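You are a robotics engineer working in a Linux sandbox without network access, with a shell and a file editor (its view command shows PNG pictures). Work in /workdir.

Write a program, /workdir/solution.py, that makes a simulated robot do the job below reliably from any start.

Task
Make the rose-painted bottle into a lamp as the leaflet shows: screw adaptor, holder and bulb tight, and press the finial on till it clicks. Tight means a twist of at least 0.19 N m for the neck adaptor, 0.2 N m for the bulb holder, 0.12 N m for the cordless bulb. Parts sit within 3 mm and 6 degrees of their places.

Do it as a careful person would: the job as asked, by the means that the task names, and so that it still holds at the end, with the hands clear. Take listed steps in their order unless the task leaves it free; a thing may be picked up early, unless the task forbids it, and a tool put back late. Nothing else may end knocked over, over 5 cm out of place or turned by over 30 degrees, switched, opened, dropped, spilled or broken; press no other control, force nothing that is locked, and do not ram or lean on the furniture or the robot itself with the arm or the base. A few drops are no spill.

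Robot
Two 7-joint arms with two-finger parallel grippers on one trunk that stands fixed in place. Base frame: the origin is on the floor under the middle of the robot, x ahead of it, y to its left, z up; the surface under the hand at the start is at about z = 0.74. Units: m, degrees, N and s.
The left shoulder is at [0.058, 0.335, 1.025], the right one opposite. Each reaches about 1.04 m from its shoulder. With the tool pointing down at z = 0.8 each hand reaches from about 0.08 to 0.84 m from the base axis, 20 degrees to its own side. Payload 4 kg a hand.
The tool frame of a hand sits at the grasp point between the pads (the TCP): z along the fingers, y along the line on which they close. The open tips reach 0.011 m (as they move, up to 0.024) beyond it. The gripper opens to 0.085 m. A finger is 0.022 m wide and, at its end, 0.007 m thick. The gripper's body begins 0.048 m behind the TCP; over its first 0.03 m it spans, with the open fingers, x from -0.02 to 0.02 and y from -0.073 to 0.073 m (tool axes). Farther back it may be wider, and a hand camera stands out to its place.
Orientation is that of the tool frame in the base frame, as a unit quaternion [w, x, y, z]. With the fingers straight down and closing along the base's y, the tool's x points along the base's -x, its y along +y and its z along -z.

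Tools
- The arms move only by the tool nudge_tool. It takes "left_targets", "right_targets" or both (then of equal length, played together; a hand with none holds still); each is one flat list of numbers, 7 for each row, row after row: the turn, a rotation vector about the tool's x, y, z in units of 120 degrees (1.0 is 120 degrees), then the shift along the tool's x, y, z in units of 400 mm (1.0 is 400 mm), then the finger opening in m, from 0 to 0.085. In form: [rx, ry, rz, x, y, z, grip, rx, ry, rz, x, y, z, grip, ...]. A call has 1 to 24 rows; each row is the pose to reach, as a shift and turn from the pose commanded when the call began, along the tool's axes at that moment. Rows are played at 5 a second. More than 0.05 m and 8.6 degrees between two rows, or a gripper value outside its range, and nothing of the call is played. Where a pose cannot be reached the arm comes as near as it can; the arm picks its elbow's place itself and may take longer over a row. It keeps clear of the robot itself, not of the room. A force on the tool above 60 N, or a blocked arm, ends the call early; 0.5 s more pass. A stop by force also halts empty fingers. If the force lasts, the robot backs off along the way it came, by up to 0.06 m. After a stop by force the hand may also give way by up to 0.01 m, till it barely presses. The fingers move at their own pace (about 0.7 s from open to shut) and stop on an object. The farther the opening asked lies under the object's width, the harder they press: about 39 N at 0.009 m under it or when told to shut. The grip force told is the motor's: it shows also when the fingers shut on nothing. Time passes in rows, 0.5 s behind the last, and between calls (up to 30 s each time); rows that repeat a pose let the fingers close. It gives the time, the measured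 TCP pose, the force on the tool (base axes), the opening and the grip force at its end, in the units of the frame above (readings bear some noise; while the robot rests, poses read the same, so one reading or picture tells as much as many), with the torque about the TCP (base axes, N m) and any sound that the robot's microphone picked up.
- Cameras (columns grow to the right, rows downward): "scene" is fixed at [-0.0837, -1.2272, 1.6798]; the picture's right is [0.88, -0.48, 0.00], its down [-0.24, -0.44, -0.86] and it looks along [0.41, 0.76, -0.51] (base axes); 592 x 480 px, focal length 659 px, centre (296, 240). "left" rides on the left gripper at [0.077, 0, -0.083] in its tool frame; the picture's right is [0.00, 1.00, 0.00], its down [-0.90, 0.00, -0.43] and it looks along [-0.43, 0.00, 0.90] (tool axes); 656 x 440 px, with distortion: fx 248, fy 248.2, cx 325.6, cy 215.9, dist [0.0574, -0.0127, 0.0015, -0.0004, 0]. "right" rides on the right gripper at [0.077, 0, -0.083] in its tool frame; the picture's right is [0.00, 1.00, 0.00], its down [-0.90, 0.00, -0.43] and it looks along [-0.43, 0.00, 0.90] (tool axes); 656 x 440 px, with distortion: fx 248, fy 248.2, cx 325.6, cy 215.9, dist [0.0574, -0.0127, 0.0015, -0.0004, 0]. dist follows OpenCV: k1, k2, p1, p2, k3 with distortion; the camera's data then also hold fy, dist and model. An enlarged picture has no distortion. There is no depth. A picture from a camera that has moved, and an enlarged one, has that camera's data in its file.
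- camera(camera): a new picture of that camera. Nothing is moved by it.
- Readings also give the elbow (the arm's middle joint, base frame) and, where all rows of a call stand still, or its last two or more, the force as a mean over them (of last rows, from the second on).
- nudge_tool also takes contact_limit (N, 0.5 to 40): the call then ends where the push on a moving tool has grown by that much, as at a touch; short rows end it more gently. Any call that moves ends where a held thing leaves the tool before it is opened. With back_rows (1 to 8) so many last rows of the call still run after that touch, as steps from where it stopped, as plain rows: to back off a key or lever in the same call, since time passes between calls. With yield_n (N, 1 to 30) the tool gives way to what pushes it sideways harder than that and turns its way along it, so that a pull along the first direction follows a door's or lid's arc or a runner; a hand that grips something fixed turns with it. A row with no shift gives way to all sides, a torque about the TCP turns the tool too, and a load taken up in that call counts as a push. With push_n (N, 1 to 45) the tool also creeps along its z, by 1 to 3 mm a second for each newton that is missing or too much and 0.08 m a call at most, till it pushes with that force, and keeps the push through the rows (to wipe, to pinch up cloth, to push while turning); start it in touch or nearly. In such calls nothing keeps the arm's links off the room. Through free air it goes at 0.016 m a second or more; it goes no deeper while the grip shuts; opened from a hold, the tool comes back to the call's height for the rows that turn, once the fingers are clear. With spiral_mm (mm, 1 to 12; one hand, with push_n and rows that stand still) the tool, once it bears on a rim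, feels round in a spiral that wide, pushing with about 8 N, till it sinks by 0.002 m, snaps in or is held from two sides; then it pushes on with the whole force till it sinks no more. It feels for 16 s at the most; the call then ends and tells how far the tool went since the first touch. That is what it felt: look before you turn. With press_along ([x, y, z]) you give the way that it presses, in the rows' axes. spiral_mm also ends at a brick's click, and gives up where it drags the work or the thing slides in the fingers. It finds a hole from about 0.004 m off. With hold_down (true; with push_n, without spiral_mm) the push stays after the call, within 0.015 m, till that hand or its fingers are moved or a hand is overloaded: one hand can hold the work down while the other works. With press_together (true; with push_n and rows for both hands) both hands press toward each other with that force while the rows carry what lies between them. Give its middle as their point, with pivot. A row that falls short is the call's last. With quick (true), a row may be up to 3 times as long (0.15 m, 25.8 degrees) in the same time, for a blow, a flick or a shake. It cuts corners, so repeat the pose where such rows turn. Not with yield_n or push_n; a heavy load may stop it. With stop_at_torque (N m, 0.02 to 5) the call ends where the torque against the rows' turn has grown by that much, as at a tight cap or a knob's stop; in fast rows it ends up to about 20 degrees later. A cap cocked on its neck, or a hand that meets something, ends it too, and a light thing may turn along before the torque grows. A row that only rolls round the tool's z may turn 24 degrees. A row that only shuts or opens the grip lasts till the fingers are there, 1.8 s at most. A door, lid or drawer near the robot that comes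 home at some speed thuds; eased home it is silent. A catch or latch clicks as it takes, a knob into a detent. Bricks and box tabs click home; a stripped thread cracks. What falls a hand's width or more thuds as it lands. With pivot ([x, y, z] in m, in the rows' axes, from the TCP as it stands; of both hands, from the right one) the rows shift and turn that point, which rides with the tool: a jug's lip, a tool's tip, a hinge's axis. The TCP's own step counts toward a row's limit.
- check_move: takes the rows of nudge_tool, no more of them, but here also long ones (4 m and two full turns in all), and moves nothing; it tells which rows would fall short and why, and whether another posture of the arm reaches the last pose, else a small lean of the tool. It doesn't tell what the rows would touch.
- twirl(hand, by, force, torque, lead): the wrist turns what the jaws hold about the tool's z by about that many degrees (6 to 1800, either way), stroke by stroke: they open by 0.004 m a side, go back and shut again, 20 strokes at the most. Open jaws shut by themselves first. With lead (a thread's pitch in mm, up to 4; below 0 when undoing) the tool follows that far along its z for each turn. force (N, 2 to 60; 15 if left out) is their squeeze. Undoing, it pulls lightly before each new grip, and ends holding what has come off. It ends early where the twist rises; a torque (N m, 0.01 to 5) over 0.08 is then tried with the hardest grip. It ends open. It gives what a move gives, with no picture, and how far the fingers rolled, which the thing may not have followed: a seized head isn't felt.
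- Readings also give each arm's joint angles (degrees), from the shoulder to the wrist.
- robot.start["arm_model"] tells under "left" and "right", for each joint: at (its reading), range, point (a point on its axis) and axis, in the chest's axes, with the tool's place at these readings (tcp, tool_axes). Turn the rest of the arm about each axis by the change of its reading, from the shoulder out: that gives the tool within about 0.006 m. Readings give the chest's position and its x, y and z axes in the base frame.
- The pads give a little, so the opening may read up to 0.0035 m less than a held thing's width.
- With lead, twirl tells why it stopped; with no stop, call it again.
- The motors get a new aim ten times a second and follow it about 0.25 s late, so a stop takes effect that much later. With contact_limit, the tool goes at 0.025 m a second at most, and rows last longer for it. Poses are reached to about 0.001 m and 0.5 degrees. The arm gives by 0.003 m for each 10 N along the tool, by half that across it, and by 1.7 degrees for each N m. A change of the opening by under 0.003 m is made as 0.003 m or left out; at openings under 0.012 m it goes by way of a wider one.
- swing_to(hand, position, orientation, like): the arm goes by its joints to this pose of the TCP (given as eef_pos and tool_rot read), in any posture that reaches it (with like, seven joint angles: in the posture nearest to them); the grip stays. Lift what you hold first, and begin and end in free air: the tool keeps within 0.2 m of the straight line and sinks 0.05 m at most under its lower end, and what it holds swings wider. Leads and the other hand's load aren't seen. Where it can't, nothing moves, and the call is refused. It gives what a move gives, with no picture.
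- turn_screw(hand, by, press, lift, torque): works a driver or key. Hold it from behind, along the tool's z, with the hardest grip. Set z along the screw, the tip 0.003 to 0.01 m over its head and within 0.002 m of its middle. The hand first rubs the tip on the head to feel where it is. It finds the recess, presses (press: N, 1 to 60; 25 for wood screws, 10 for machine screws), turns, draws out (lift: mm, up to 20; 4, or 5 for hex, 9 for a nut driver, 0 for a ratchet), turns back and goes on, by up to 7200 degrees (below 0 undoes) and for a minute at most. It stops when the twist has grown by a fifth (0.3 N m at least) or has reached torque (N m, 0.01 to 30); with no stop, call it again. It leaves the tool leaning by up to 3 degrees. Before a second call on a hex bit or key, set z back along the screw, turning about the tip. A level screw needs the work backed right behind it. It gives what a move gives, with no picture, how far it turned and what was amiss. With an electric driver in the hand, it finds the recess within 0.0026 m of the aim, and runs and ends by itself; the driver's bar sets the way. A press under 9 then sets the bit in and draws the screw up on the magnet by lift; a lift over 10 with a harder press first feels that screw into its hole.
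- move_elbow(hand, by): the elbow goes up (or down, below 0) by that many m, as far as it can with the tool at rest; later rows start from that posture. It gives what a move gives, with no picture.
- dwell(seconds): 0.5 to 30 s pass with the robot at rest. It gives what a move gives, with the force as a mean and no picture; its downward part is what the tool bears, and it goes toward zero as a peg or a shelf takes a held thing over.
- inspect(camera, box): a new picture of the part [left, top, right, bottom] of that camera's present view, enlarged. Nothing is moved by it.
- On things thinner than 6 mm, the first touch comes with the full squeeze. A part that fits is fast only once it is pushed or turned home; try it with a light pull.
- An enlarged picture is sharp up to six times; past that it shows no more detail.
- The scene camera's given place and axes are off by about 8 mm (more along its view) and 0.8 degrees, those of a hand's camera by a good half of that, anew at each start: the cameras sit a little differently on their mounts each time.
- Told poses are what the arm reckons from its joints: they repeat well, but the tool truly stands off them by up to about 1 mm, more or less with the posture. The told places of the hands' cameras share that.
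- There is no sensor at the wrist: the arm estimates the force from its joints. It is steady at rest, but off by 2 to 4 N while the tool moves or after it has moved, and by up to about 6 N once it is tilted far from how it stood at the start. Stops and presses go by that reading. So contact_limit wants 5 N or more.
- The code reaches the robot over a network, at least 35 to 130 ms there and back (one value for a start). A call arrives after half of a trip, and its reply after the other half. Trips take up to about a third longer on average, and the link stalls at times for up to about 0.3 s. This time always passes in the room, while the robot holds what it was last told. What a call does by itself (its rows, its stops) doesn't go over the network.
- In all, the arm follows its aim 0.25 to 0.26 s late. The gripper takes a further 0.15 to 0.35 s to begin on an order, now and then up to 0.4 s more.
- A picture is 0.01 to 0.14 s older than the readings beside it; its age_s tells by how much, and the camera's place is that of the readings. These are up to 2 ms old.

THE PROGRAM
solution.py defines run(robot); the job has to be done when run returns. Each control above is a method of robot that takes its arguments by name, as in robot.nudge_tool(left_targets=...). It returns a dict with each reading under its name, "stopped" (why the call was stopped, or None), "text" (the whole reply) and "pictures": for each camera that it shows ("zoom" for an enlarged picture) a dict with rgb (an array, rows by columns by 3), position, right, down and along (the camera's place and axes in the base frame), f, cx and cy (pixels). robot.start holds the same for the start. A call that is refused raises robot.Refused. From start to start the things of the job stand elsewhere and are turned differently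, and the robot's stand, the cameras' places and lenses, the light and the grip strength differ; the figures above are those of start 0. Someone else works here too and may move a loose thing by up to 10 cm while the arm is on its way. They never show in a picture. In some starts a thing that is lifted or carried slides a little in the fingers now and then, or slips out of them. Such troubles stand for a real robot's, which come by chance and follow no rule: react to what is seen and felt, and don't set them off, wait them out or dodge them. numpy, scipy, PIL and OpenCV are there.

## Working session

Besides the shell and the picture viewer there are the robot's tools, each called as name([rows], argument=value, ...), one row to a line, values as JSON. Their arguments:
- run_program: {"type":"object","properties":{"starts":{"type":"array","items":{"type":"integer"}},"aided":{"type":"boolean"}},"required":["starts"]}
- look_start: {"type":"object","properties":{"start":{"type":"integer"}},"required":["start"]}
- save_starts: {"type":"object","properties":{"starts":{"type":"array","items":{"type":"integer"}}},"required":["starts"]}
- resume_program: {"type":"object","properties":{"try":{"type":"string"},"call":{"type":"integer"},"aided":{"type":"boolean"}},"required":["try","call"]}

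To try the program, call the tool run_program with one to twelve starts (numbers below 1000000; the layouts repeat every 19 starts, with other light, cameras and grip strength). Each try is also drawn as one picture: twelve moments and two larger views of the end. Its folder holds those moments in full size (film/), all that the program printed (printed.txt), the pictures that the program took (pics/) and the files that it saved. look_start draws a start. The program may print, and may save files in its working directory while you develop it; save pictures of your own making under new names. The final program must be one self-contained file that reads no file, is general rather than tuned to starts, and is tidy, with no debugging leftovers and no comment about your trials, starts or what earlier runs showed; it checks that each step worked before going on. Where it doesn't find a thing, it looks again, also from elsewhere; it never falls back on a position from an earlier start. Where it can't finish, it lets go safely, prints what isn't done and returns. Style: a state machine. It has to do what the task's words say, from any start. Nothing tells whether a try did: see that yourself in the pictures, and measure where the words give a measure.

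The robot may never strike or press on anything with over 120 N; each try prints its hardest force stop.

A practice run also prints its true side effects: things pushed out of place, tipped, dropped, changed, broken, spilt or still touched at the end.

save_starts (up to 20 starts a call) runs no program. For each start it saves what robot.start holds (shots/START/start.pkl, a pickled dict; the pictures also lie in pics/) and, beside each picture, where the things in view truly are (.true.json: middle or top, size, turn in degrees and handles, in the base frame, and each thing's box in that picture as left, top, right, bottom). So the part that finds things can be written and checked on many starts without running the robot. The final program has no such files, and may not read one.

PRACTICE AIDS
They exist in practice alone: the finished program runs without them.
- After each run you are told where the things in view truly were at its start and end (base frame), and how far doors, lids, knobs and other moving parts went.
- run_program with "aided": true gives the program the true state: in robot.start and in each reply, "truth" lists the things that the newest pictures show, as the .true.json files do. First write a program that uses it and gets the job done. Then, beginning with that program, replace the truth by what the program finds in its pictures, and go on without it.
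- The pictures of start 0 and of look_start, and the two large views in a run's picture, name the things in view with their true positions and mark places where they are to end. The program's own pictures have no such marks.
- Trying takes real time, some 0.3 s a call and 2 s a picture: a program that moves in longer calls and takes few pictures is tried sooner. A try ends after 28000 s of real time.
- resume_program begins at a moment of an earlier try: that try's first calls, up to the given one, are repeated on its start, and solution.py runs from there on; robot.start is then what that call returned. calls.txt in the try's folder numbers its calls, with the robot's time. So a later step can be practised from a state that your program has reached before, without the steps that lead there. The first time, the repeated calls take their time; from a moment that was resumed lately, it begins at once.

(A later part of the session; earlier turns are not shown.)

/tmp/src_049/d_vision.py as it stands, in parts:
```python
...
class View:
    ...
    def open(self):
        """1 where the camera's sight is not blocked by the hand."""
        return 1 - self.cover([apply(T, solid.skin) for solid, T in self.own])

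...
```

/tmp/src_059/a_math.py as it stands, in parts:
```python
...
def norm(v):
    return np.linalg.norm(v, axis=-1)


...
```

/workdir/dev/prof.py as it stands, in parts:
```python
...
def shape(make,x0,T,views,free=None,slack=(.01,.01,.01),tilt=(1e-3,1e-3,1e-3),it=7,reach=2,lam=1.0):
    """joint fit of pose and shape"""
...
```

run_program(starts=[312,313,314,315,316,317,318,319,320,321,322,323])

```text
start 312: the program ran to its end; ended at 1506 s after 846 calls; force stops 0; side effects: none; picture: runs/059_start312/film.png
truly, at the start (base frame, m): lamp foot middle [0.591, -0.026, 0.763], turned -107.0 degrees; lamp bottle middle [0.757, 0.045, 0.824], turned -49.0 degrees; brass dish middle [0.796, -0.166, 0.75], turned 20.0 degrees; wooden bead middle [0.551, 0.274, 0.755], turned -66.0 degrees; wooden bead middle [0.753, -0.255, 0.755], turned 178.0 degrees; wooden bead middle [0.55, 0.22, 0.755], turned -104.0 degrees; shade base middle [0.616, 0.146, 0.758], turned 2.0 degrees; shade panel middle [0.581, -0.315, 0.796], turned -90.0 degrees; shade panel middle [0.617, -0.315, 0.796], turned -90.0 degrees; shade panel middle [0.653, -0.315, 0.796], turned -90.0 degrees; shade panel middle [0.689, -0.315, 0.796], turned -90.0 degrees; shade roof middle [0.665, 0.3, 0.769], turned -90.0 degrees; neck adaptor middle [0.54, -0.182, 0.762], turned -97.0 degrees; bulb holder middle [0.599, -0.163, 0.766], turned 116.0 degrees; cordless bulb middle [0.731, -0.379, 0.753], turned -173.0 degrees; finial middle [0.467, 0.065, 0.75], turned 157.0 degrees
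truly, at the end (base frame, m): lamp foot middle [0.591, -0.026, 0.763], turned -107.0 degrees; lamp bottle middle [0.591, -0.026, 0.836], turned -95.0 degrees; brass dish middle [0.591, -0.026, 0.92], turned 4.0 degrees; wooden bead middle [0.591, -0.026, 0.931], turned -147.0 degrees; wooden bead middle [0.591, -0.026, 0.944], turned -175.0 degrees; wooden bead middle [0.591, -0.026, 0.957], turned -43.0 degrees; shade base middle [0.591, -0.026, 0.972], turned -80.0 degrees; shade panel middle [0.597, -0.061, 1.011], turned -170.0 degrees; shade panel middle [0.627, -0.019, 1.011], turned -80.0 degrees; shade panel middle [0.584, 0.01, 1.011], turned -170.0 degrees; shade panel middle [0.556, -0.033, 1.011], turned 100.0 degrees; shade roof middle [0.591, -0.026, 1.069], turned -80.0 degrees; neck adaptor middle [0.591, -0.026, 0.938], turned 158.0 degrees; bulb holder middle [0.591, -0.026, 0.984], turned 96.0 degrees; cordless bulb middle [0.591, -0.026, 1.014], turned 173.0 degrees; finial middle [0.591, -0.026, 1.094], turned 116.0 degrees
step 11: it slipped out of the hand

start 313: the program ran to its end; ended at 1638 s after 855 calls; force stops 0; side effects: none; picture: runs/059_start313/film.png
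truly, at the start (base frame, m): lamp foot middle [0.63, 0.034, 0.763], turned 77.0 degrees; lamp bottle middle [0.79, 0.258, 0.769], turned -89.0 degrees; brass dish middle [0.65, -0.223, 0.753], turned 68.0 degrees; wooden bead middle [0.593, 0.133, 0.755], turned -40.0 degrees; wooden bead middle [0.391, -0.243, 0.755], turned 140.0 degrees; wooden bead middle [0.412, 0.063, 0.755], turned -40.0 degrees; shade base middle [0.432, 0.384, 0.758], turned -83.0 degrees; shade panel middle [0.481, -0.265, 0.796], turned -90.0 degrees; shade panel middle [0.517, -0.265, 0.796], turned -90.0 degrees; shade panel middle [0.553, -0.265, 0.796], turned -90.0 degrees; shade panel middle [0.589, -0.265, 0.796], turned -90.0 degrees; shade roof middle [0.565, 0.35, 0.769], turned -90.0 degrees; neck adaptor middle [0.436, -0.067, 0.762], turned 73.0 degrees; bulb holder middle [0.459, -0.19, 0.766], turned -95.0 degrees; cordless bulb middle [0.502, -0.105, 0.762], turned 112.0 degrees; finial middle [0.444, 0.203, 0.759], turned 33.0 degrees
truly, at the end (base frame, m): lamp foot middle [0.629, 0.033, 0.763], turned 77.0 degrees; lamp bottle middle [0.63, 0.033, 0.836], turned -165.0 degrees; brass dish middle [0.63, 0.033, 0.92], turned -23.0 degrees; wooden bead middle [0.63, 0.034, 0.931], turned -32.0 degrees; wooden bead middle [0.63, 0.033, 0.957], turned 65.0 degrees; shade base middle [0.63, 0.033, 0.972], turned 11.0 degrees; shade panel middle [0.622, 0.07, 1.011], turned -169.0 degrees; shade panel middle [0.594, 0.025, 1.011], turned -79.0 degrees; shade panel middle [0.638, -0.004, 1.011], turned -169.0 degrees; shade panel middle [0.665, 0.04, 1.011], turned -79.0 degrees; shade roof middle [0.63, 0.032, 1.069], turned 11.0 degrees; neck adaptor middle [0.63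, 0.033, 0.938], turned -105.0 degrees; cordless bulb middle [0.63, 0.033, 1.014], turned 152.0 degrees; finial middle [0.63, 0.032, 1.094], turned 78.0 degrees; tea towel middle [0.466, -0.481, 0.759], its own corners [[0.467, -0.432, 0.741], [0.545, -0.577, 0.742], [0.509, -0.56, 0.772], [0.361, -0.374, 0.741]], 24% lying open
step 3: the dish is not where it was
step 11: it slipped out of the hand

start 314: the program ran to its end; ended at 1412 s after 853 calls; force stops 0; side effects: none; picture: runs/059_start314/film.png
truly, at the start (base frame, m): lamp foot middle [0.458, 0.015, 0.763], turned -4.0 degrees; lamp bottle middle [0.598, 0.08, 0.824], turned 4.0 degrees; brass dish middle [0.572, -0.194, 0.753], turned -80.0 degrees; wooden bead middle [0.484, 0.142, 0.755], turned 119.0 degrees; wooden bead middle [0.34, -0.231, 0.755], turned -55.0 degrees; wooden bead middle [0.315, 0.164, 0.747], turned 3.0 degrees; shade base middle [0.473, 0.235, 0.758], turned -90.0 degrees; shade panel middle [0.431, -0.265, 0.796], turned -90.0 degrees; shade panel middle [0.467, -0.265, 0.796], turned -90.0 degrees; shade panel middle [0.503, -0.265, 0.796], turned -90.0 degrees; shade panel middle [0.539, -0.265, 0.796], turned -90.0 degrees; shade roof middle [0.515, 0.35, 0.769], turned -90.0 degrees; neck adaptor middle [0.628, -0.082, 0.756], turned -66.0 degrees; bulb holder middle [0.546, -0.12, 0.766], turned -135.0 degrees; cordless bulb middle [0.393, -0.175, 0.762], turned 135.0 degrees; finial middle [0.416, 0.382, 0.759], turned 15.0 degrees
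truly, at the end (base frame, m): lamp foot middle [0.459, 0.016, 0.763], turned -4.0 degrees; lamp bottle middle [0.459, 0.016, 0.836], turned 5.0 degrees; brass dish middle [0.46, 0.016, 0.92], turned -52.0 degrees; wooden bead middle [0.46, 0.016, 0.957], turned 141.0 degrees; wooden bead middle [0.459, 0.015, 0.931], turned -41.0 degrees; shade base middle [0.459, 0.016, 0.972], turned -137.0 degrees; shade panel middle [0.485, -0.012, 1.011], turned -137.0 degrees; shade panel middle [0.433, 0.043, 1.011], turned -137.0 degrees; shade panel middle [0.432, -0.01, 1.011], turned -47.0 degrees; shade roof middle [0.46, 0.016, 1.069], turned -138.0 degrees; neck adaptor middle [0.459, 0.016, 0.938], turned 16.0 degrees; bulb holder middle [0.459, 0.016, 0.984], turned -170.0 degrees; cordless bulb middle [0.459, 0.016, 1.014], turned 64.0 degrees; finial middle [0.46, 0.016, 1.094], turned 115.0 degrees; tea towel middle [0.416, -0.481, 0.759], its own corners [[0.417, -0.431, 0.741], [0.495, -0.577, 0.742], [0.46, -0.56, 0.772], [0.311, -0.374, 0.741]], 24% lying open
step 9: it slid in the hand

start 315: the program ran to its end; ended at 1458 s after 818 calls; force stops 0; side effects: none; picture: runs/059_start315/film.png
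truly, at the start (base frame, m): lamp foot middle [0.487, 0.094, 0.763], turned 116.0 degrees; lamp bottle middle [0.517, 0.284, 0.824], turned -81.0 degrees; brass dish middle [0.438, -0.021, 0.753], turned 34.0 degrees; wooden bead middle [0.349, 0.266, 0.755], turned -164.0 degrees; wooden bead middle [0.486, -0.145, 0.755], turned 114.0 degrees; wooden bead middle [0.27, 0.131, 0.747], turned -21.0 degrees; shade base middle [0.423, 0.285, 0.758], turned -90.0 degrees; shade panel middle [0.381, -0.215, 0.796], turned -90.0 degrees; shade panel middle [0.417, -0.215, 0.796], turned -90.0 degrees; shade panel middle [0.453, -0.215, 0.796], turned -90.0 degrees; shade panel middle [0.489, -0.215, 0.796], turned -90.0 degrees; shade roof middle [0.435, 0.414, 0.769], turned -141.0 degrees; neck adaptor middle [0.551, -0.214, 0.762], turned -6.0 degrees; bulb holder middle [0.536, -0.047, 0.766], turned -142.0 degrees; cordless bulb middle [0.375, -0.039, 0.762], turned 7.0 degrees; finial middle [0.368, 0.139, 0.759], turned -39.0 degrees
truly, at the end (base frame, m): lamp foot middle [0.488, 0.094, 0.763], turned 116.0 degrees; lamp bottle middle [0.488, 0.095, 0.836], turned -87.0 degrees; brass dish middle [0.488, 0.095, 0.92], turned 61.0 degrees; wooden bead middle [0.489, 0.095, 0.931], turned 155.0 degrees; shade base middle [0.488, 0.095, 0.972], turned -94.0 degrees; shade panel middle [0.525, 0.092, 1.011], turned -94.0 degrees; shade panel middle [0.49, 0.132, 1.011], turned -4.0 degrees; shade panel middle [0.45, 0.097, 1.011], turned -94.0 degrees; shade panel middle [0.486, 0.057, 1.011], turned -4.0 degrees; shade roof middle [0.487, 0.095, 1.069], turned 177.0 degrees; neck adaptor middle [0.488, 0.095, 0.938], turned -52.0 degrees; bulb holder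 middle [0.488, 0.095, 0.984], turned -132.0 degrees; cordless bulb middle [0.488, 0.095, 1.014], turned -99.0 degrees; finial middle [0.487, 0.095, 1.094], turned -128.0 degrees; tea towel middle [0.366, -0.431, 0.759], its own corners [[0.367, -0.381, 0.741], [0.445, -0.527, 0.742], [0.41, -0.51, 0.772], [0.261, -0.324, 0.741]], 24% lying open
step 10: it slid in the hand

start 316: the program ran to its end; ended at 1381 s after 798 calls; force stops 0; side effects: none; picture: runs/059_start316/film.png
truly, at the start (base frame, m): lamp foot middle [0.468, -0.128, 0.763], turned -73.0 degrees; lamp bottle middle [0.558, 0.116, 0.824], turned -85.0 degrees; brass dish middle [0.534, -0.246, 0.753], turned 130.0 degrees; wooden bead middle [0.334, -0.079, 0.755], turned 111.0 degrees; wooden bead middle [0.546, -0.314, 0.755], turned 137.0 degrees; wooden bead middle [0.366, 0.237, 0.755], turned 52.0 degrees; shade base middle [0.375, 0.084, 0.758], turned 1.0 degrees; shade panel middle [0.381, -0.415, 0.796], turned -90.0 degrees; shade panel middle [0.417, -0.415, 0.796], turned -90.0 degrees; shade panel middle [0.453, -0.415, 0.796], turned -90.0 degrees; shade panel middle [0.489, -0.415, 0.796], turned -90.0 degrees; shade roof middle [0.465, 0.2, 0.769], turned -90.0 degrees; neck adaptor middle [0.593, -0.362, 0.756], turned 47.0 degrees; bulb holder middle [0.488, -0.338, 0.766], turned -21.0 degrees; cordless bulb middle [0.303, -0.192, 0.762], turned -34.0 degrees; finial middle [0.305, 0.159, 0.759], turned 1.0 degrees
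truly, at the end (base frame, m): lamp foot middle [0.468, -0.128, 0.763], turned -73.0 degrees; lamp bottle middle [0.467, -0.128, 0.836], turned -127.0 degrees; brass dish middle [0.467, -0.128, 0.92], turned 127.0 degrees; wooden bead middle [0.467, -0.129, 0.931], turned 82.0 degrees; wooden bead middle [0.467, -0.128, 0.944], turned 167.0 degrees; wooden bead middle [0.467, -0.128, 0.957], turned -21.0 degrees; shade base middle [0.468, -0.129, 0.972], turned -1.0 degrees; shade panel middle [0.505, -0.129, 1.011], turned -91.0 degrees; shade panel middle [0.469, -0.093, 1.011], turned -1.0 degrees; shade panel middle [0.433, -0.127, 1.011], turned -91.0 degrees; shade panel middle [0.468, -0.165, 1.011], turned -1.0 degrees; shade roof middle [0.469, -0.129, 1.069], turned 179.0 degrees; neck adaptor middle [0.467, -0.128, 0.938], turned 113.0 degrees; bulb holder middle [0.467, -0.128, 0.984], turned 29.0 degrees; cordless bulb middle [0.467, -0.128, 1.015], turned 58.0 degrees; finial middle [0.469, -0.129, 1.094], turned -67.0 degrees
step 13: it slid in the hand
step 13: it slid in the hand

start 317: the program ran to its end; ended at 1422 s after 805 calls; force stops 0; side effects: none; picture: runs/059_start317/film.png
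truly, at the start (base frame, m): lamp foot middle [0.545, 0.048, 0.763], turned 36.0 degrees; lamp bottle middle [0.686, 0.068, 0.824], turned -13.0 degrees; brass dish middle [0.446, -0.224, 0.753], turned 106.0 degrees; wooden bead middle [0.428, 0.197, 0.751], turned 73.0 degrees; wooden bead middle [0.635, -0.175, 0.755], turned -135.0 degrees; wooden bead middle [0.476, 0.258, 0.755], turned -147.0 degrees; shade base middle [0.6, 0.22, 0.758], turned -172.0 degrees; shade panel middle [0.531, -0.265, 0.796], turned -90.0 degrees; shade panel middle [0.567, -0.265, 0.796], turned -90.0 degrees; shade panel middle [0.603, -0.265, 0.796], turned -90.0 degrees; shade panel middle [0.639, -0.265, 0.796], turned -90.0 degrees; shade roof middle [0.557, 0.384, 0.769], turned 76.0 degrees; neck adaptor middle [0.612, -0.395, 0.753], turned -177.0 degrees; bulb holder middle [0.628, -0.068, 0.766], turned -159.0 degrees; cordless bulb middle [0.69, -0.229, 0.762], turned -145.0 degrees; finial middle [0.463, 0.336, 0.759], turned -24.0 degrees
truly, at the end (base frame, m): lamp foot middle [0.545, 0.048, 0.763], turned 36.0 degrees; lamp bottle middle [0.546, 0.048, 0.836], turned 4.0 degrees; brass dish middle [0.546, 0.048, 0.92], turned 173.0 degrees; wooden bead middle [0.546, 0.048, 0.957], turned 5.0 degrees; wooden bead middle [0.545, 0.048, 0.944], turned -143.0 degrees; wooden bead middle [0.546, 0.048, 0.931], turned -90.0 degrees; shade base middle [0.545, 0.048, 0.972], turned 163.0 degrees; shade panel middle [0.58, 0.038, 1.011], turned -107.0 degrees; shade panel middle [0.556, 0.084, 1.011], turned 163.0 degrees; shade panel middle [0.509, 0.059, 1.011], turned 73.0 degrees; shade panel middle [0.534, 0.014, 1.011], turned 163.0 degrees; shade roof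 middle [0.546, 0.048, 1.069], turned 73.0 degrees; neck adaptor middle [0.546, 0.048, 0.938], turned -167.0 degrees; bulb holder middle [0.546, 0.048, 0.984], turned -168.0 degrees; cordless bulb middle [0.546, 0.048, 1.014], turned -107.0 degrees; finial middle [0.546, 0.048, 1.094], turned 112.0 degrees
step 7: the shade base is not where it was
step 7: the shade base is not where it was

start 318: the program ran to its end; ended at 1421 s after 820 calls; force stops 0; side effects: none; picture: runs/059_start318/film.png
truly, at the start (base frame, m): lamp foot middle [0.336, -0.052, 0.763], turned 104.0 degrees; lamp bottle middle [0.569, 0.179, 0.824], turned 93.0 degrees; brass dish middle [0.51, -0.25, 0.753], turned -70.0 degrees; wooden bead middle [0.543, -0.046, 0.755], turned 60.0 degrees; wooden bead middle [0.393, -0.288, 0.755], turned 165.0 degrees; wooden bead middle [0.467, 0.03, 0.755], turned -164.0 degrees; shade base middle [0.305, 0.289, 0.758], turned -15.0 degrees; shade panel middle [0.381, -0.365, 0.796], turned -90.0 degrees; shade panel middle [0.417, -0.365, 0.796], turned -90.0 degrees; shade panel middle [0.453, -0.365, 0.796], turned -90.0 degrees; shade panel middle [0.489, -0.365, 0.796], turned -90.0 degrees; shade roof middle [0.42, 0.277, 0.769], turned -80.0 degrees; neck adaptor middle [0.564, -0.357, 0.762], turned 13.0 degrees; bulb holder middle [0.456, -0.166, 0.766], turned -99.0 degrees; cordless bulb middle [0.314, -0.329, 0.762], turned 178.0 degrees; finial middle [0.35, 0.155, 0.759], turned 29.0 degrees
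truly, at the end (base frame, m): lamp foot middle [0.336, -0.052, 0.763], turned 104.0 degrees; lamp bottle middle [0.335, -0.052, 0.836], turned 30.0 degrees; brass dish middle [0.335, -0.051, 0.92], turned -29.0 degrees; wooden bead middle [0.335, -0.051, 0.931], turned 99.0 degrees; wooden bead middle [0.335, -0.051, 0.944], turned -150.0 degrees; wooden bead middle [0.335, -0.051, 0.957], turned -176.0 degrees; shade base middle [0.334, -0.053, 0.972], turned -79.0 degrees; shade panel middle [0.369, -0.045, 1.011], turned -79.0 degrees; shade panel middle [0.327, -0.018, 1.011], turned 11.0 degrees; shade panel middle [0.299, -0.06, 1.011], turned -79.0 degrees; shade panel middle [0.341, -0.088, 1.011], turned 11.0 degrees; shade roof middle [0.334, -0.053, 1.069], turned -78.0 degrees; neck adaptor middle [0.335, -0.052, 0.938], turned -35.0 degrees; bulb holder middle [0.335, -0.052, 0.984], turned -71.0 degrees; cordless bulb middle [0.335, -0.052, 1.015], turned 77.0 degrees; finial middle [0.334, -0.053, 1.094], turned 38.0 degrees
step 10: it does not enter

start 319: the program ran to its end; ended at 1446 s after 809 calls; force stops 0; side effects: none; picture: runs/059_start319/film.png
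truly, at the start (base frame, m): lamp foot middle [0.267, 0.068, 0.763], turned -61.0 degrees; lamp bottle middle [0.508, 0.192, 0.824], turned 137.0 degrees; brass dish middle [0.251, -0.097, 0.753], turned 28.0 degrees; wooden bead middle [0.277, 0.425, 0.755], turned 6.0 degrees; wooden bead middle [0.294, -0.254, 0.755], turned -31.0 degrees; wooden bead middle [0.229, 0.371, 0.752], turned -71.0 degrees; shade base middle [0.394, 0.256, 0.758], turned 26.0 degrees; shade panel middle [0.331, -0.215, 0.796], turned -90.0 degrees; shade panel middle [0.367, -0.215, 0.796], turned -90.0 degrees; shade panel middle [0.403, -0.215, 0.796], turned -90.0 degrees; shade panel middle [0.439, -0.215, 0.796], turned -90.0 degrees; shade roof middle [0.361, 0.404, 0.769], turned 10.0 degrees; neck adaptor middle [0.508, -0.022, 0.762], turned 59.0 degrees; bulb holder middle [0.508, 0.038, 0.766], turned 83.0 degrees; cordless bulb middle [0.44, -0.023, 0.762], turned -22.0 degrees; finial middle [0.402, 0.163, 0.759], turned -180.0 degrees
truly, at the end (base frame, m): lamp foot middle [0.268, 0.069, 0.763], turned -61.0 degrees; lamp bottle middle [0.268, 0.069, 0.836], turned 105.0 degrees; brass dish middle [0.268, 0.069, 0.92], turned -19.0 degrees; wooden bead middle [0.268, 0.07, 0.931], turned 53.0 degrees; wooden bead middle [0.267, 0.069, 0.944], turned 32.0 degrees; shade base middle [0.268, 0.069, 0.972], turned 38.0 degrees; shade panel middle [0.296, 0.091, 1.011], turned -52.0 degrees; shade panel middle [0.245, 0.098, 1.011], turned -142.0 degrees; shade panel middle [0.239, 0.047, 1.011], turned -52.0 degrees; shade panel middle [0.29, 0.041, 1.011], turned -142.0 degrees; shade roof middle [0.267, 0.068, 1.069], turned -52.0 degrees; neck adaptor middle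 [0.268, 0.069, 0.938], turned 61.0 degrees; bulb holder middle [0.268, 0.069, 0.984], turned 86.0 degrees; cordless bulb middle [0.268, 0.069, 1.014], turned -71.0 degrees; finial middle [0.267, 0.068, 1.094], turned 62.0 degrees; tea towel middle [0.316, -0.431, 0.759], its own corners [[0.317, -0.382, 0.741], [0.395, -0.527, 0.742], [0.359, -0.51, 0.772], [0.211, -0.324, 0.741]], 24% lying open
step 3: the dish is not where it was
step 11: it slid in the hand

start 320: the program ran to its end; ended at 1441 s after 797 calls; force stops 0; side effects: none; picture: runs/059_start320/film.png
truly, at the start (base frame, m): lamp foot middle [0.412, 0.032, 0.763], turned -36.0 degrees; lamp bottle middle [0.614, 0.118, 0.824], turned 34.0 degrees; brass dish middle [0.639, -0.286, 0.752], turned 16.0 degrees; wooden bead middle [0.323, 0.361, 0.75], turned 130.0 degrees; wooden bead middle [0.383, -0.26, 0.755], turned 163.0 degrees; wooden bead middle [0.38, 0.35, 0.755], turned 71.0 degrees; shade base middle [0.473, 0.235, 0.758], turned -90.0 degrees; shade panel middle [0.431, -0.265, 0.796], turned -90.0 degrees; shade panel middle [0.467, -0.265, 0.796], turned -90.0 degrees; shade panel middle [0.503, -0.265, 0.796], turned -90.0 degrees; shade panel middle [0.539, -0.265, 0.796], turned -90.0 degrees; shade roof middle [0.515, 0.35, 0.769], turned -90.0 degrees; neck adaptor middle [0.638, -0.027, 0.758], turned -12.0 degrees; bulb holder middle [0.588, -0.101, 0.766], turned -3.0 degrees; cordless bulb middle [0.675, -0.168, 0.761], turned -123.0 degrees; finial middle [0.477, 0.144, 0.759], turned -37.0 degrees
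truly, at the end (base frame, m): lamp foot middle [0.412, 0.032, 0.763], turned -36.0 degrees; lamp bottle middle [0.412, 0.032, 0.836], turned 26.0 degrees; brass dish middle [0.412, 0.032, 0.92], turned 98.0 degrees; wooden bead middle [0.413, 0.032, 0.957], turned 113.0 degrees; wooden bead middle [0.413, 0.033, 0.944], turned 139.0 degrees; wooden bead middle [0.412, 0.032, 0.931], turned 112.0 degrees; shade base middle [0.413, 0.032, 0.972], turned -77.0 degrees; shade panel middle [0.449, 0.04, 1.011], turned -77.0 degrees; shade panel middle [0.405, 0.067, 1.011], turned 13.0 degrees; shade panel middle [0.378, 0.024, 1.011], turned -77.0 degrees; shade roof middle [0.413, 0.033, 1.069], turned -167.0 degrees; neck adaptor middle [0.412, 0.032, 0.938], turned -116.0 degrees; bulb holder middle [0.412, 0.032, 0.984], turned -37.0 degrees; cordless bulb middle [0.412, 0.032, 1.014], turned -83.0 degrees; finial middle [0.413, 0.033, 1.094], turned 98.0 degrees; tea towel middle [0.416, -0.481, 0.759], its own corners [[0.417, -0.431, 0.741], [0.495, -0.577, 0.742], [0.46, -0.56, 0.772], [0.311, -0.374, 0.741]], 24% lying open

start 321: the program ran to its end; ended at 1363 s after 775 calls; force stops 0; side effects: none; picture: runs/059_start321/film.png
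truly, at the start (base frame, m): lamp foot middle [0.435, -0.055, 0.763], turned -90.0 degrees; lamp bottle middle [0.578, 0.121, 0.824], turned -25.0 degrees; brass dish middle [0.581, -0.251, 0.753], turned 130.0 degrees; wooden bead middle [0.339, 0.014, 0.755], turned 63.0 degrees; wooden bead middle [0.525, -0.364, 0.755], turned -54.0 degrees; wooden bead middle [0.342, 0.28, 0.755], turned -130.0 degrees; shade base middle [0.44, 0.146, 0.758], turned -5.0 degrees; shade panel middle [0.381, -0.365, 0.796], turned -90.0 degrees; shade panel middle [0.417, -0.365, 0.796], turned -90.0 degrees; shade panel middle [0.453, -0.365, 0.796], turned -90.0 degrees; shade panel middle [0.489, -0.365, 0.796], turned -90.0 degrees; shade roof middle [0.465, 0.25, 0.769], turned -90.0 degrees; neck adaptor middle [0.576, -0.148, 0.756], turned -63.0 degrees; bulb holder middle [0.308, -0.118, 0.766], turned 30.0 degrees; cordless bulb middle [0.47, -0.156, 0.762], turned 90.0 degrees; finial middle [0.295, 0.132, 0.759], turned 90.0 degrees
truly, at the end (base frame, m): lamp foot middle [0.434, -0.056, 0.763], turned -90.0 degrees; lamp bottle middle [0.435, -0.056, 0.836], turned -65.0 degrees; brass dish middle [0.434, -0.057, 0.92], turned -154.0 degrees; wooden bead middle [0.434, -0.056, 0.931], turned -8.0 degrees; wooden bead middle [0.434, -0.056, 0.957], turned 173.0 degrees; shade base middle [0.435, -0.056, 0.972], turned -2.0 degrees; shade panel middle [0.397, -0.055, 1.011], turned -92.0 degrees; shade panel middle [0.433, -0.092, 1.011], turned -2.0 degrees; shade panel middle [0.472, -0.057, 1.011], turned -92.0 degrees; shade roof middle [0.435, -0.055, 1.069], turned -92.0 degrees; neck adaptor middle [0.435, -0.056, 0.938], turned -101.0 degrees; bulb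 holder middle [0.435, -0.056, 0.984], turned -1.0 degrees; cordless bulb middle [0.435, -0.056, 1.014], turned 161.0 degrees; finial middle [0.435, -0.055, 1.094], turned -100.0 degrees; tea towel middle [0.366, -0.581, 0.759], its own corners [[0.367, -0.531, 0.741], [0.445, -0.677, 0.742], [0.41, -0.66, 0.772], [0.261, -0.474, 0.741]], 24% lying open; lamp board middle [0.435, -0.055, 0.759], turned -90.0 degrees

start 322: the program ran to its end; ended at 1348 s after 787 calls; force stops 0; side effects: none; picture: runs/059_start322/film.png
truly, at the start (base frame, m): lamp foot middle [0.391, 0.04, 0.763], turned 150.0 degrees; lamp bottle middle [0.625, 0.116, 0.824], turned -49.0 degrees; brass dish middle [0.46, -0.08, 0.753], turned -27.0 degrees; wooden bead middle [0.542, 0.145, 0.755], turned -54.0 degrees; wooden bead middle [0.594, -0.033, 0.755], turned 3.0 degrees; wooden bead middle [0.44, 0.381, 0.755], turned -157.0 degrees; shade base middle [0.445, 0.214, 0.758], turned -123.0 degrees; shade panel middle [0.431, -0.265, 0.796], turned -90.0 degrees; shade panel middle [0.467, -0.265, 0.796], turned -90.0 degrees; shade panel middle [0.503, -0.265, 0.796], turned -90.0 degrees; shade panel middle [0.539, -0.265, 0.796], turned -90.0 degrees; shade roof middle [0.515, 0.35, 0.769], turned -90.0 degrees; neck adaptor middle [0.6, -0.301, 0.756], turned -20.0 degrees; bulb holder middle [0.541, -0.176, 0.766], turned -28.0 degrees; cordless bulb middle [0.543, -0.04, 0.762], turned 118.0 degrees; finial middle [0.338, 0.374, 0.759], turned -57.0 degrees
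truly, at the end (base frame, m): lamp foot middle [0.391, 0.04, 0.763], turned 150.0 degrees; lamp bottle middle [0.392, 0.04, 0.836], turned -90.0 degrees; brass dish middle [0.392, 0.04, 0.92], turned -43.0 degrees; wooden bead middle [0.392, 0.04, 0.957], turned -106.0 degrees; wooden bead middle [0.392, 0.04, 0.944], turned 5.0 degrees; wooden bead middle [0.392, 0.04, 0.931], turned 174.0 degrees; shade base middle [0.392, 0.04, 0.972], turned -122.0 degrees; shade panel middle [0.412, 0.072, 1.011], turned -32.0 degrees; shade panel middle [0.36, 0.06, 1.011], turned -122.0 degrees; shade panel middle [0.373, 0.01, 1.011], turned -32.0 degrees; shade panel middle [0.424, 0.02, 1.011], turned -122.0 degrees; shade roof middle [0.392, 0.04, 1.069], turned -122.0 degrees; neck adaptor middle [0.392, 0.04, 0.938], turned -31.0 degrees; bulb holder middle [0.392, 0.04, 0.984], turned -102.0 degrees; cordless bulb middle [0.392, 0.04, 1.014], turned -84.0 degrees; finial middle [0.392, 0.04, 1.094], turned 96.0 degrees
step 7: it slid in the hand
step 8: it slid in the hand

start 323: the program ran to its end; ended at 1499 s after 853 calls; force stops 0; side effects: none; picture: runs/059_start323/film.png
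truly, at the start (base frame, m): lamp foot middle [0.585, 0.045, 0.763], turned -90.0 degrees; lamp bottle middle [0.716, 0.084, 0.824], turned 62.0 degrees; brass dish middle [0.45, -0.186, 0.753], turned 21.0 degrees; wooden bead middle [0.451, 0.053, 0.755], turned 43.0 degrees; wooden bead middle [0.67, -0.251, 0.755], turned -93.0 degrees; wooden bead middle [0.428, 0.355, 0.751], turned -107.0 degrees; shade base middle [0.573, 0.235, 0.758], turned -90.0 degrees; shade panel middle [0.531, -0.265, 0.796], turned -90.0 degrees; shade panel middle [0.567, -0.265, 0.796], turned -90.0 degrees; shade panel middle [0.603, -0.265, 0.796], turned -90.0 degrees; shade panel middle [0.639, -0.265, 0.796], turned -90.0 degrees; shade roof middle [0.615, 0.35, 0.769], turned -90.0 degrees; neck adaptor middle [0.455, -0.079, 0.756], turned -92.0 degrees; bulb holder middle [0.727, -0.157, 0.766], turned 51.0 degrees; cordless bulb middle [0.543, -0.157, 0.762], turned -142.0 degrees; finial middle [0.425, 0.3, 0.754], turned 179.0 degrees
truly, at the end (base frame, m): lamp foot middle [0.585, 0.045, 0.763], turned -90.0 degrees; lamp bottle middle [0.585, 0.044, 0.836], turned 28.0 degrees; brass dish middle [0.586, 0.045, 0.92], turned 26.0 degrees; wooden bead middle [0.586, 0.045, 0.931], turned 6.0 degrees; wooden bead middle [0.584, 0.044, 0.944], turned -115.0 degrees; wooden bead middle [0.585, 0.044, 0.957], turned -174.0 degrees; shade base middle [0.585, 0.044, 0.972], turned -63.0 degrees; shade panel middle [0.569, 0.076, 1.011], turned 26.0 degrees; shade panel middle [0.551, 0.027, 1.011], turned -63.0 degrees; shade panel middle [0.601, 0.011, 1.011], turned -153.0 degrees; shade roof middle [0.586, 0.044, 1.069], turned -63.0 degrees; neck adaptor middle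 [0.585, 0.044, 0.938], turned -91.0 degrees; bulb holder middle [0.585, 0.044, 0.984], turned 32.0 degrees; cordless bulb middle [0.585, 0.044, 1.014], turned -105.0 degrees; finial middle [0.586, 0.044, 1.094], turned 139.0 degrees; tea towel middle [0.516, -0.481, 0.759], its own corners [[0.517, -0.432, 0.741], [0.595, -0.577, 0.742], [0.559, -0.56, 0.772], [0.411, -0.374, 0.741]], 24% lying open
step 5: the white bead is not where it was
```

```bash
cd /workdir && cmp solution.py /tmp/final_059.py && echo same; ls runs/059_start314 runs/059_start314/film; for r in runs/059_start3*; do echo "== $r"; cat $r/printed.txt; done; grep -n -i "twirl" runs/059_start314/calls.txt | cut -c1-300; grep -n -i "push_n" runs/059_start314/calls.txt | cut -c1-300
```

```text
same
runs/059_start314:
calls.txt
film
film.png
pics
printed.txt
solution.py

runs/059_start314/film:
00_0s.png
01_38s.png
02_80s.png
03_120s.png
04_171s.png
05_315s.png
06_392s.png
07_536s.png
08_814s.png
09_1067s.png
10_1247s.png
11_1412s.png
== runs/059_start312
step 11: it slipped out of the hand
== runs/059_start313
step 3: the dish is not where it was
step 11: it slipped out of the hand
== runs/059_start314
step 9: it slid in the hand
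== runs/059_start315
step 10: it slid in the hand
== runs/059_start316
step 13: it slid in the hand
step 13: it slid in the hand
== runs/059_start317
step 7: the shade base is not where it was
step 7: the shade base is not where it was
== runs/059_start318
step 10: it does not enter
== runs/059_start319
step 3: the dish is not where it was
step 11: it slid in the hand
== runs/059_start320
== runs/059_start321
== runs/059_start322
step 7: it slid in the hand
step 8: it slid in the hand
== runs/059_start323
step 5: the white bead is not where it was
134:134 240.6 s twirl
135:135 253.6 s twirl
404:404 638.2 s twirl
405:405 695.0 s twirl
406:406 707.4 s twirl
500:500 911.2 s twirl
501:501 949.3 s twirl
502:502 961.9 s twirl
```

View /workdir/runs/059_start321/film.png

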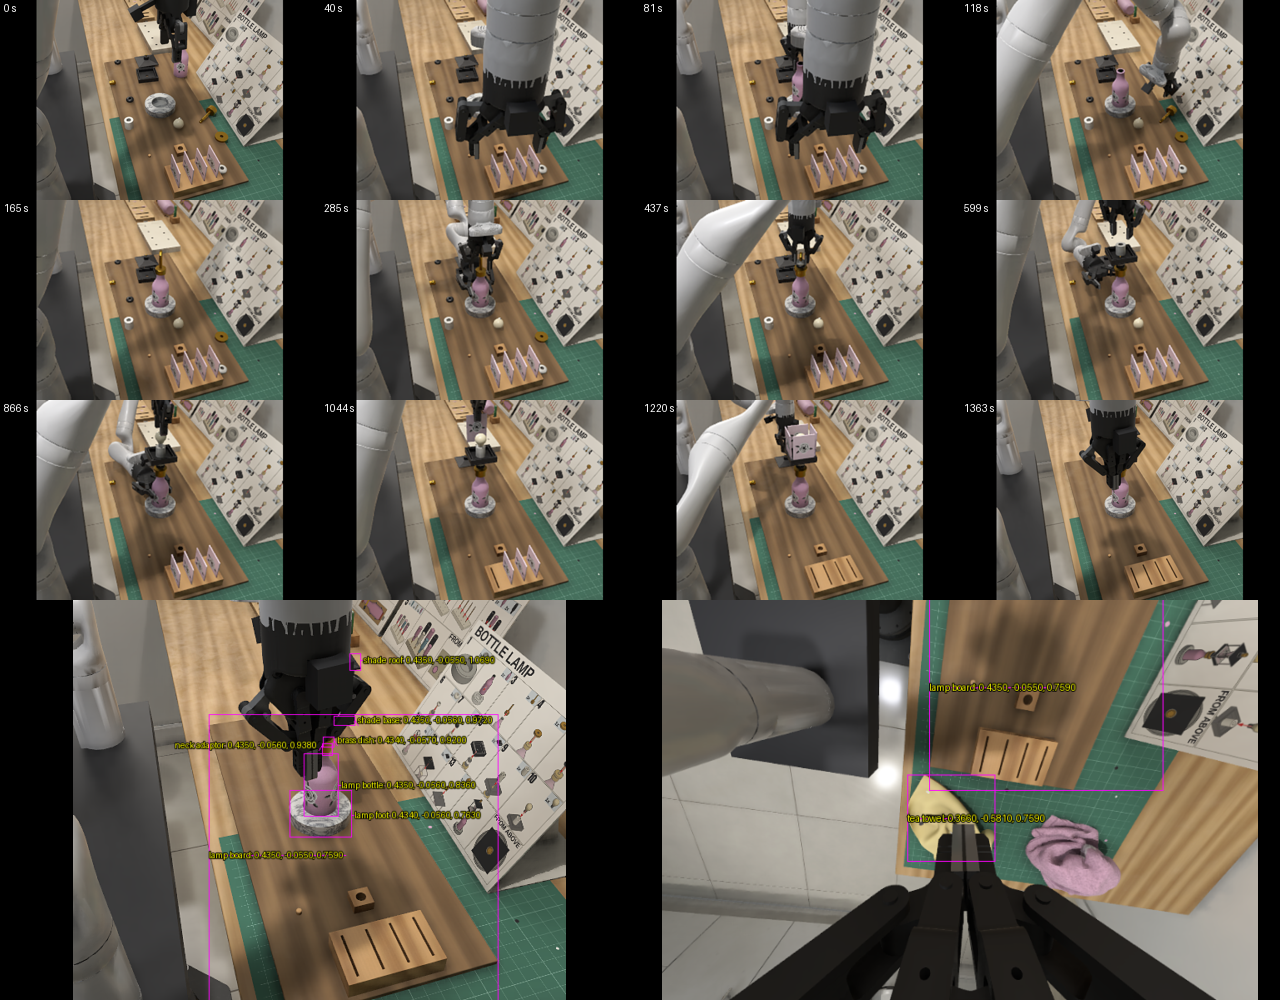

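```bash
cd /workdir && cat dev/pics.py; for s in 312 313 314 320 321 323; do echo $s; ls runs/059_start$s/pics | grep -v json | tail -24 | tr '\n' ' '; echo; done
```

```text
"""pics.py RUN FROMCALL TOCALL : contact sheet of the program's own pictures"""
import sys,glob,cv2,numpy as np,json
run,a,b=sys.argv[1],int(sys.argv[2]),int(sys.argv[3])
calls=[l.split() for l in open(f'runs/{run}/calls.txt') if 'inspect' in l]
pics=sorted(glob.glob(f'runs/{run}/pics/*_zoom.png'),key=lambda f:int(f.split('/')[-1].split('_')[0]))
ims=[]
for c,p in zip(calls,pics):
    if a<=int(c[0])<=b:
        im=cv2.imread(p); s=min(400/im.shape[1],300/im.shape[0]); im=cv2.resize(im,None,fx=s,fy=s,interpolation=cv2.INTER_AREA)
        t=np.zeros((300,400,3),np.uint8); t[:im.shape[0],:im.shape[1]]=im
        j=json.load(open(p[:-3]+'json')); print(c[0],c[1],p.split('/')[-1],np.round(j['position'],3),np.round(j['along'],2))
        cv2.putText(t,f'{c[0]} {c[1]}s',(4,18),0,0.6,(0,255,255),2); ims.append(t)
while len(ims)%3: ims.append(ims[0]*0)
cv2.imwrite('view/a.png',np.vstack([np.hstack(ims[i:i+3]) for i in range(0,len(ims),3)]))
312
752_zoom.png 765_zoom.png 771_zoom.png 774_zoom.png 782_zoom.png 786_zoom.png 789_zoom.png 792_zoom.png 805_zoom.png 810_zoom.png 813_zoom.png 821_zoom.png 828_zoom.png 831_zoom.png 834_zoom.png 851_zoom.png 854_zoom.png 865_zoom.png 869_zoom.png 874_zoom.png 881_zoom.png 884_zoom.png 895_zoom.png 899_zoom.png 
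313
781_zoom.png 784_zoom.png 787_zoom.png 801_zoom.png 804_zoom.png 807_zoom.png 812_zoom.png 816_zoom.png 824_zoom.png 828_zoom.png 831_zoom.png 834_zoom.png 847_zoom.png 852_zoom.png 855_zoom.png 863_zoom.png 867_zoom.png 870_zoom.png 873_zoom.png 888_zoom.png 891_zoom.png 901_zoom.png 906_zoom.png 910_zoom.png 
314
754_zoom.png 758_zoom.png 761_zoom.png 764_zoom.png 777_zoom.png 783_zoom.png 787_zoom.png 796_zoom.png 802_zoom.png 805_zoom.png 808_zoom.png 826_zoom.png 830_zoom.png 844_zoom.png 848_zoom.png 852_zoom.png 858_zoom.png 861_zoom.png 874_zoom.png 878_zoom.png 885_zoom.png 888_zoom.png 902_zoom.png 906_zoom.png 
320
710_zoom.png 718_zoom.png 721_zoom.png 724_zoom.png 727_zoom.png 741_zoom.png 747_zoom.png 750_zoom.png 758_zoom.png 762_zoom.png 765_zoom.png 768_zoom.png 781_zoom.png 786_zoom.png 790_zoom.png 798_zoom.png 804_zoom.png 807_zoom.png 810_zoom.png 828_zoom.png 831_zoom.png 843_zoom.png 847_zoom.png 851_zoom.png 
321
690_zoom.png 698_zoom.png 701_zoom.png 704_zoom.png 707_zoom.png 721_zoom.png 726_zoom.png 729_zoom.png 738_zoom.png 742_zoom.png 745_zoom.png 748_zoom.png 761_zoom.png 766_zoom.png 769_zoom.png 777_zoom.png 785_zoom.png 788_zoom.png 791_zoom.png 808_zoom.png 811_zoom.png 821_zoom.png 825_zoom.png 830_zoom.png 
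323
766_zoom.png 769_zoom.png 777_zoom.png 787_zoom.png 790_zoom.png 793_zoom.png 805_zoom.png 810_zoom.png 813_zoom.png 821_zoom.png 825_zoom.png 828_zoom.png 831_zoom.png 849_zoom.png 852_zoom.png 864_zoom.png 867_zoom.png 870_zoom.png 873_zoom.png 878_zoom.png 887_zoom.png 890_zoom.png 904_zoom.png 908_zoom.png 
```

```bash
cd /workdir && cat > dev/ends.py <<'E'
import glob,cv2,json,numpy as np
roofs={312:(0.591,-0.026),313:(0.63,0.033),314:(0.459,0.016),320:(0.412,0.032),321:(0.435,-0.056),323:(0.585,0.044)}
rows=[]
for s,xy in roofs.items():
    pics=sorted(glob.glob(f'runs/059_start{s}/pics/*_zoom.png'),key=lambda f:int(f.split('/')[-1].split('_')[0]))[-30:]
    near=[]
    for p in pics:
        j=json.load(open(p[:-3]+'json')); d=np.array([*xy,1.04])-j['position']
        if np.linalg.norm(d)<0.35 and d@j['along']/np.linalg.norm(d)>0.93: near.append(p)
    row=[]
    for p in [near[i] for i in np.linspace(0,len(near)-1,8).round().astype(int)]:
        im=cv2.imread(p); k=min(220/im.shape[1],220/im.shape[0]); im=cv2.resize(im,None,fx=k,fy=k,interpolation=cv2.INTER_AREA)
        im=(255*(im/255.)**0.7).astype(np.uint8)
        t=np.zeros((220,220,3),np.uint8); t[:im.shape[0],:im.shape[1]]=im[:220,:220]
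        cv2.putText(t,f"{s}/{p.split('/')[-1][:3]}",(4,16),0,0.5,(0,255,255),2); row.append(t)
    rows.append(np.hstack(row))
cv2.imwrite('view/ends.png',np.vstack(rows))
E
python dev/ends.py
```

```text
(no output)
```

View /workdir/view/ends.png

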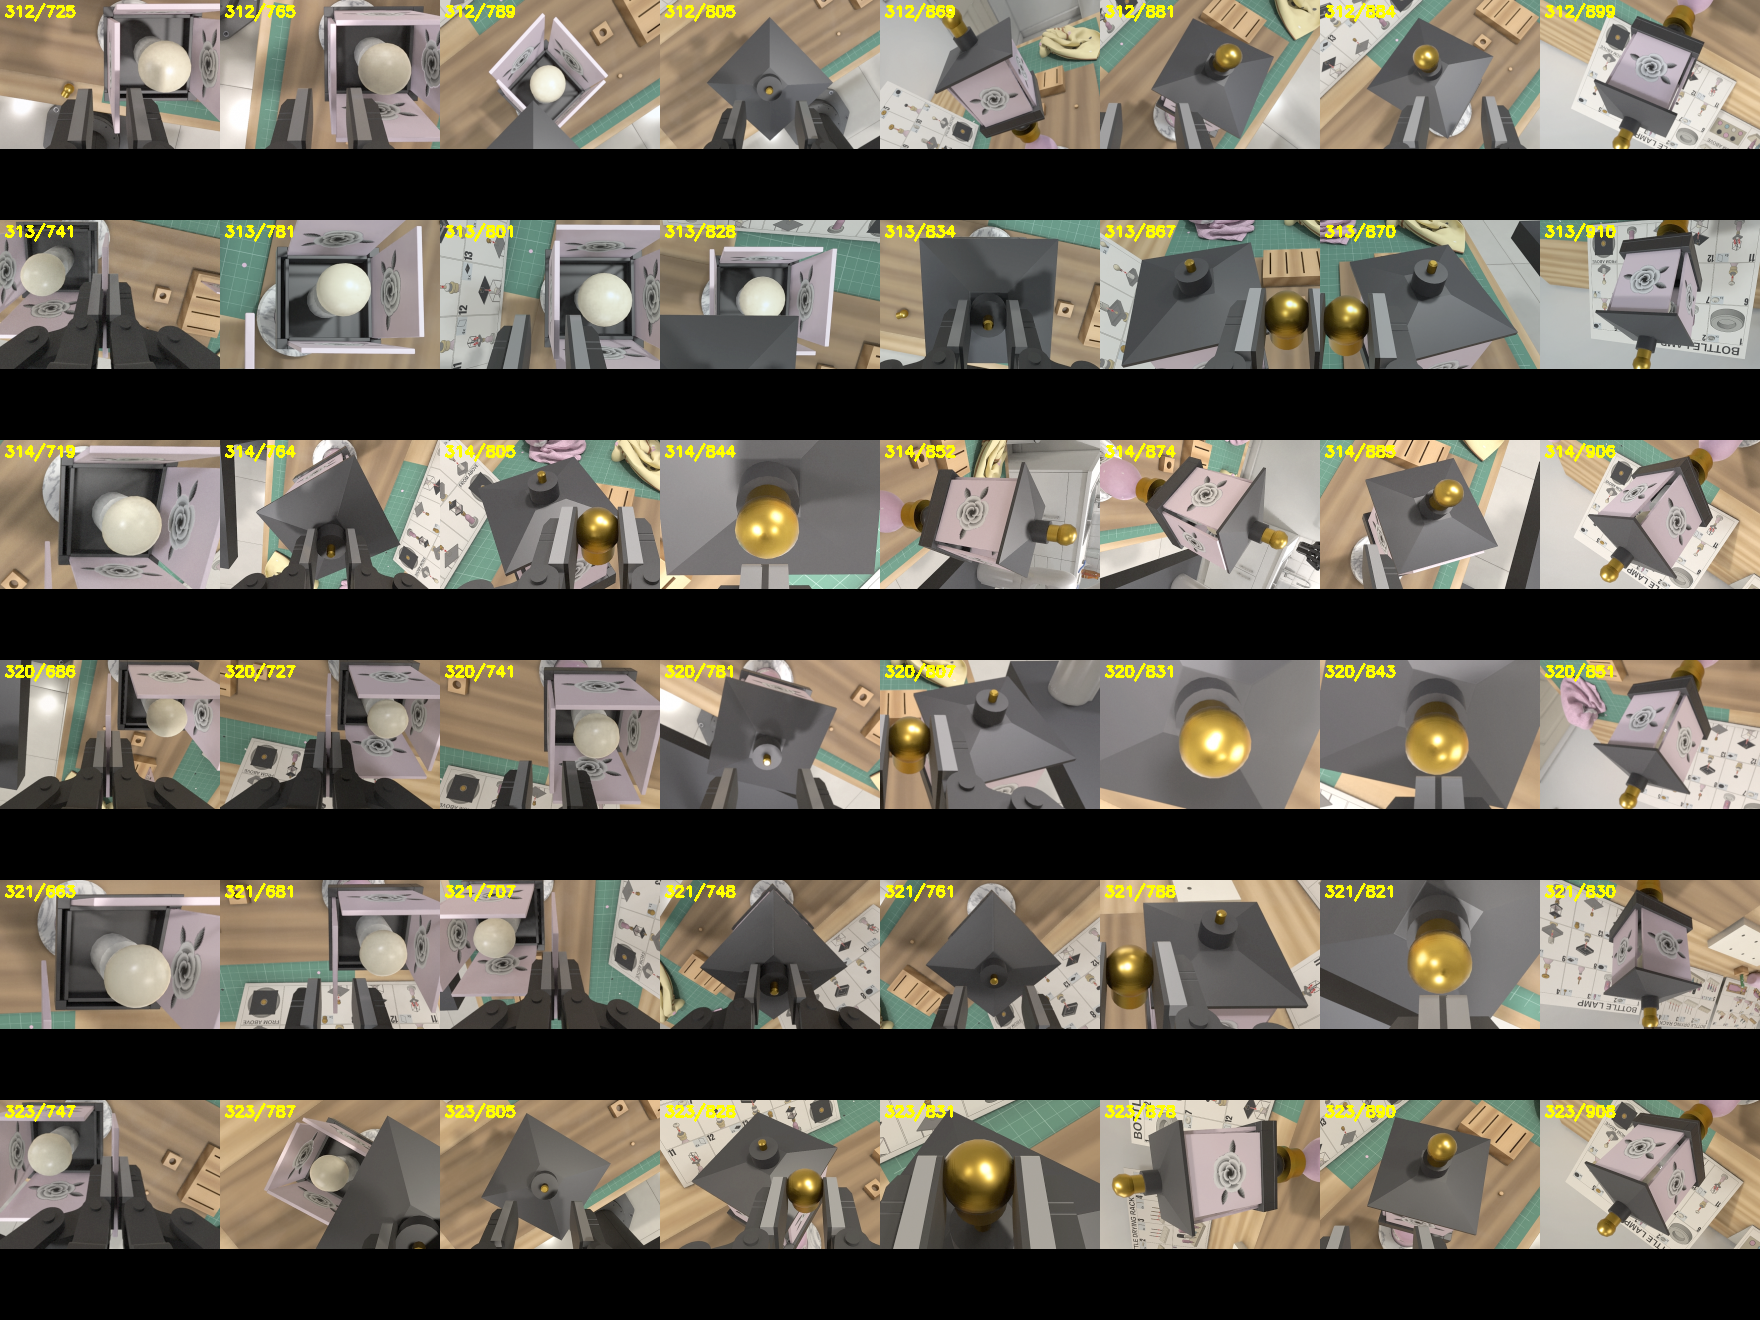

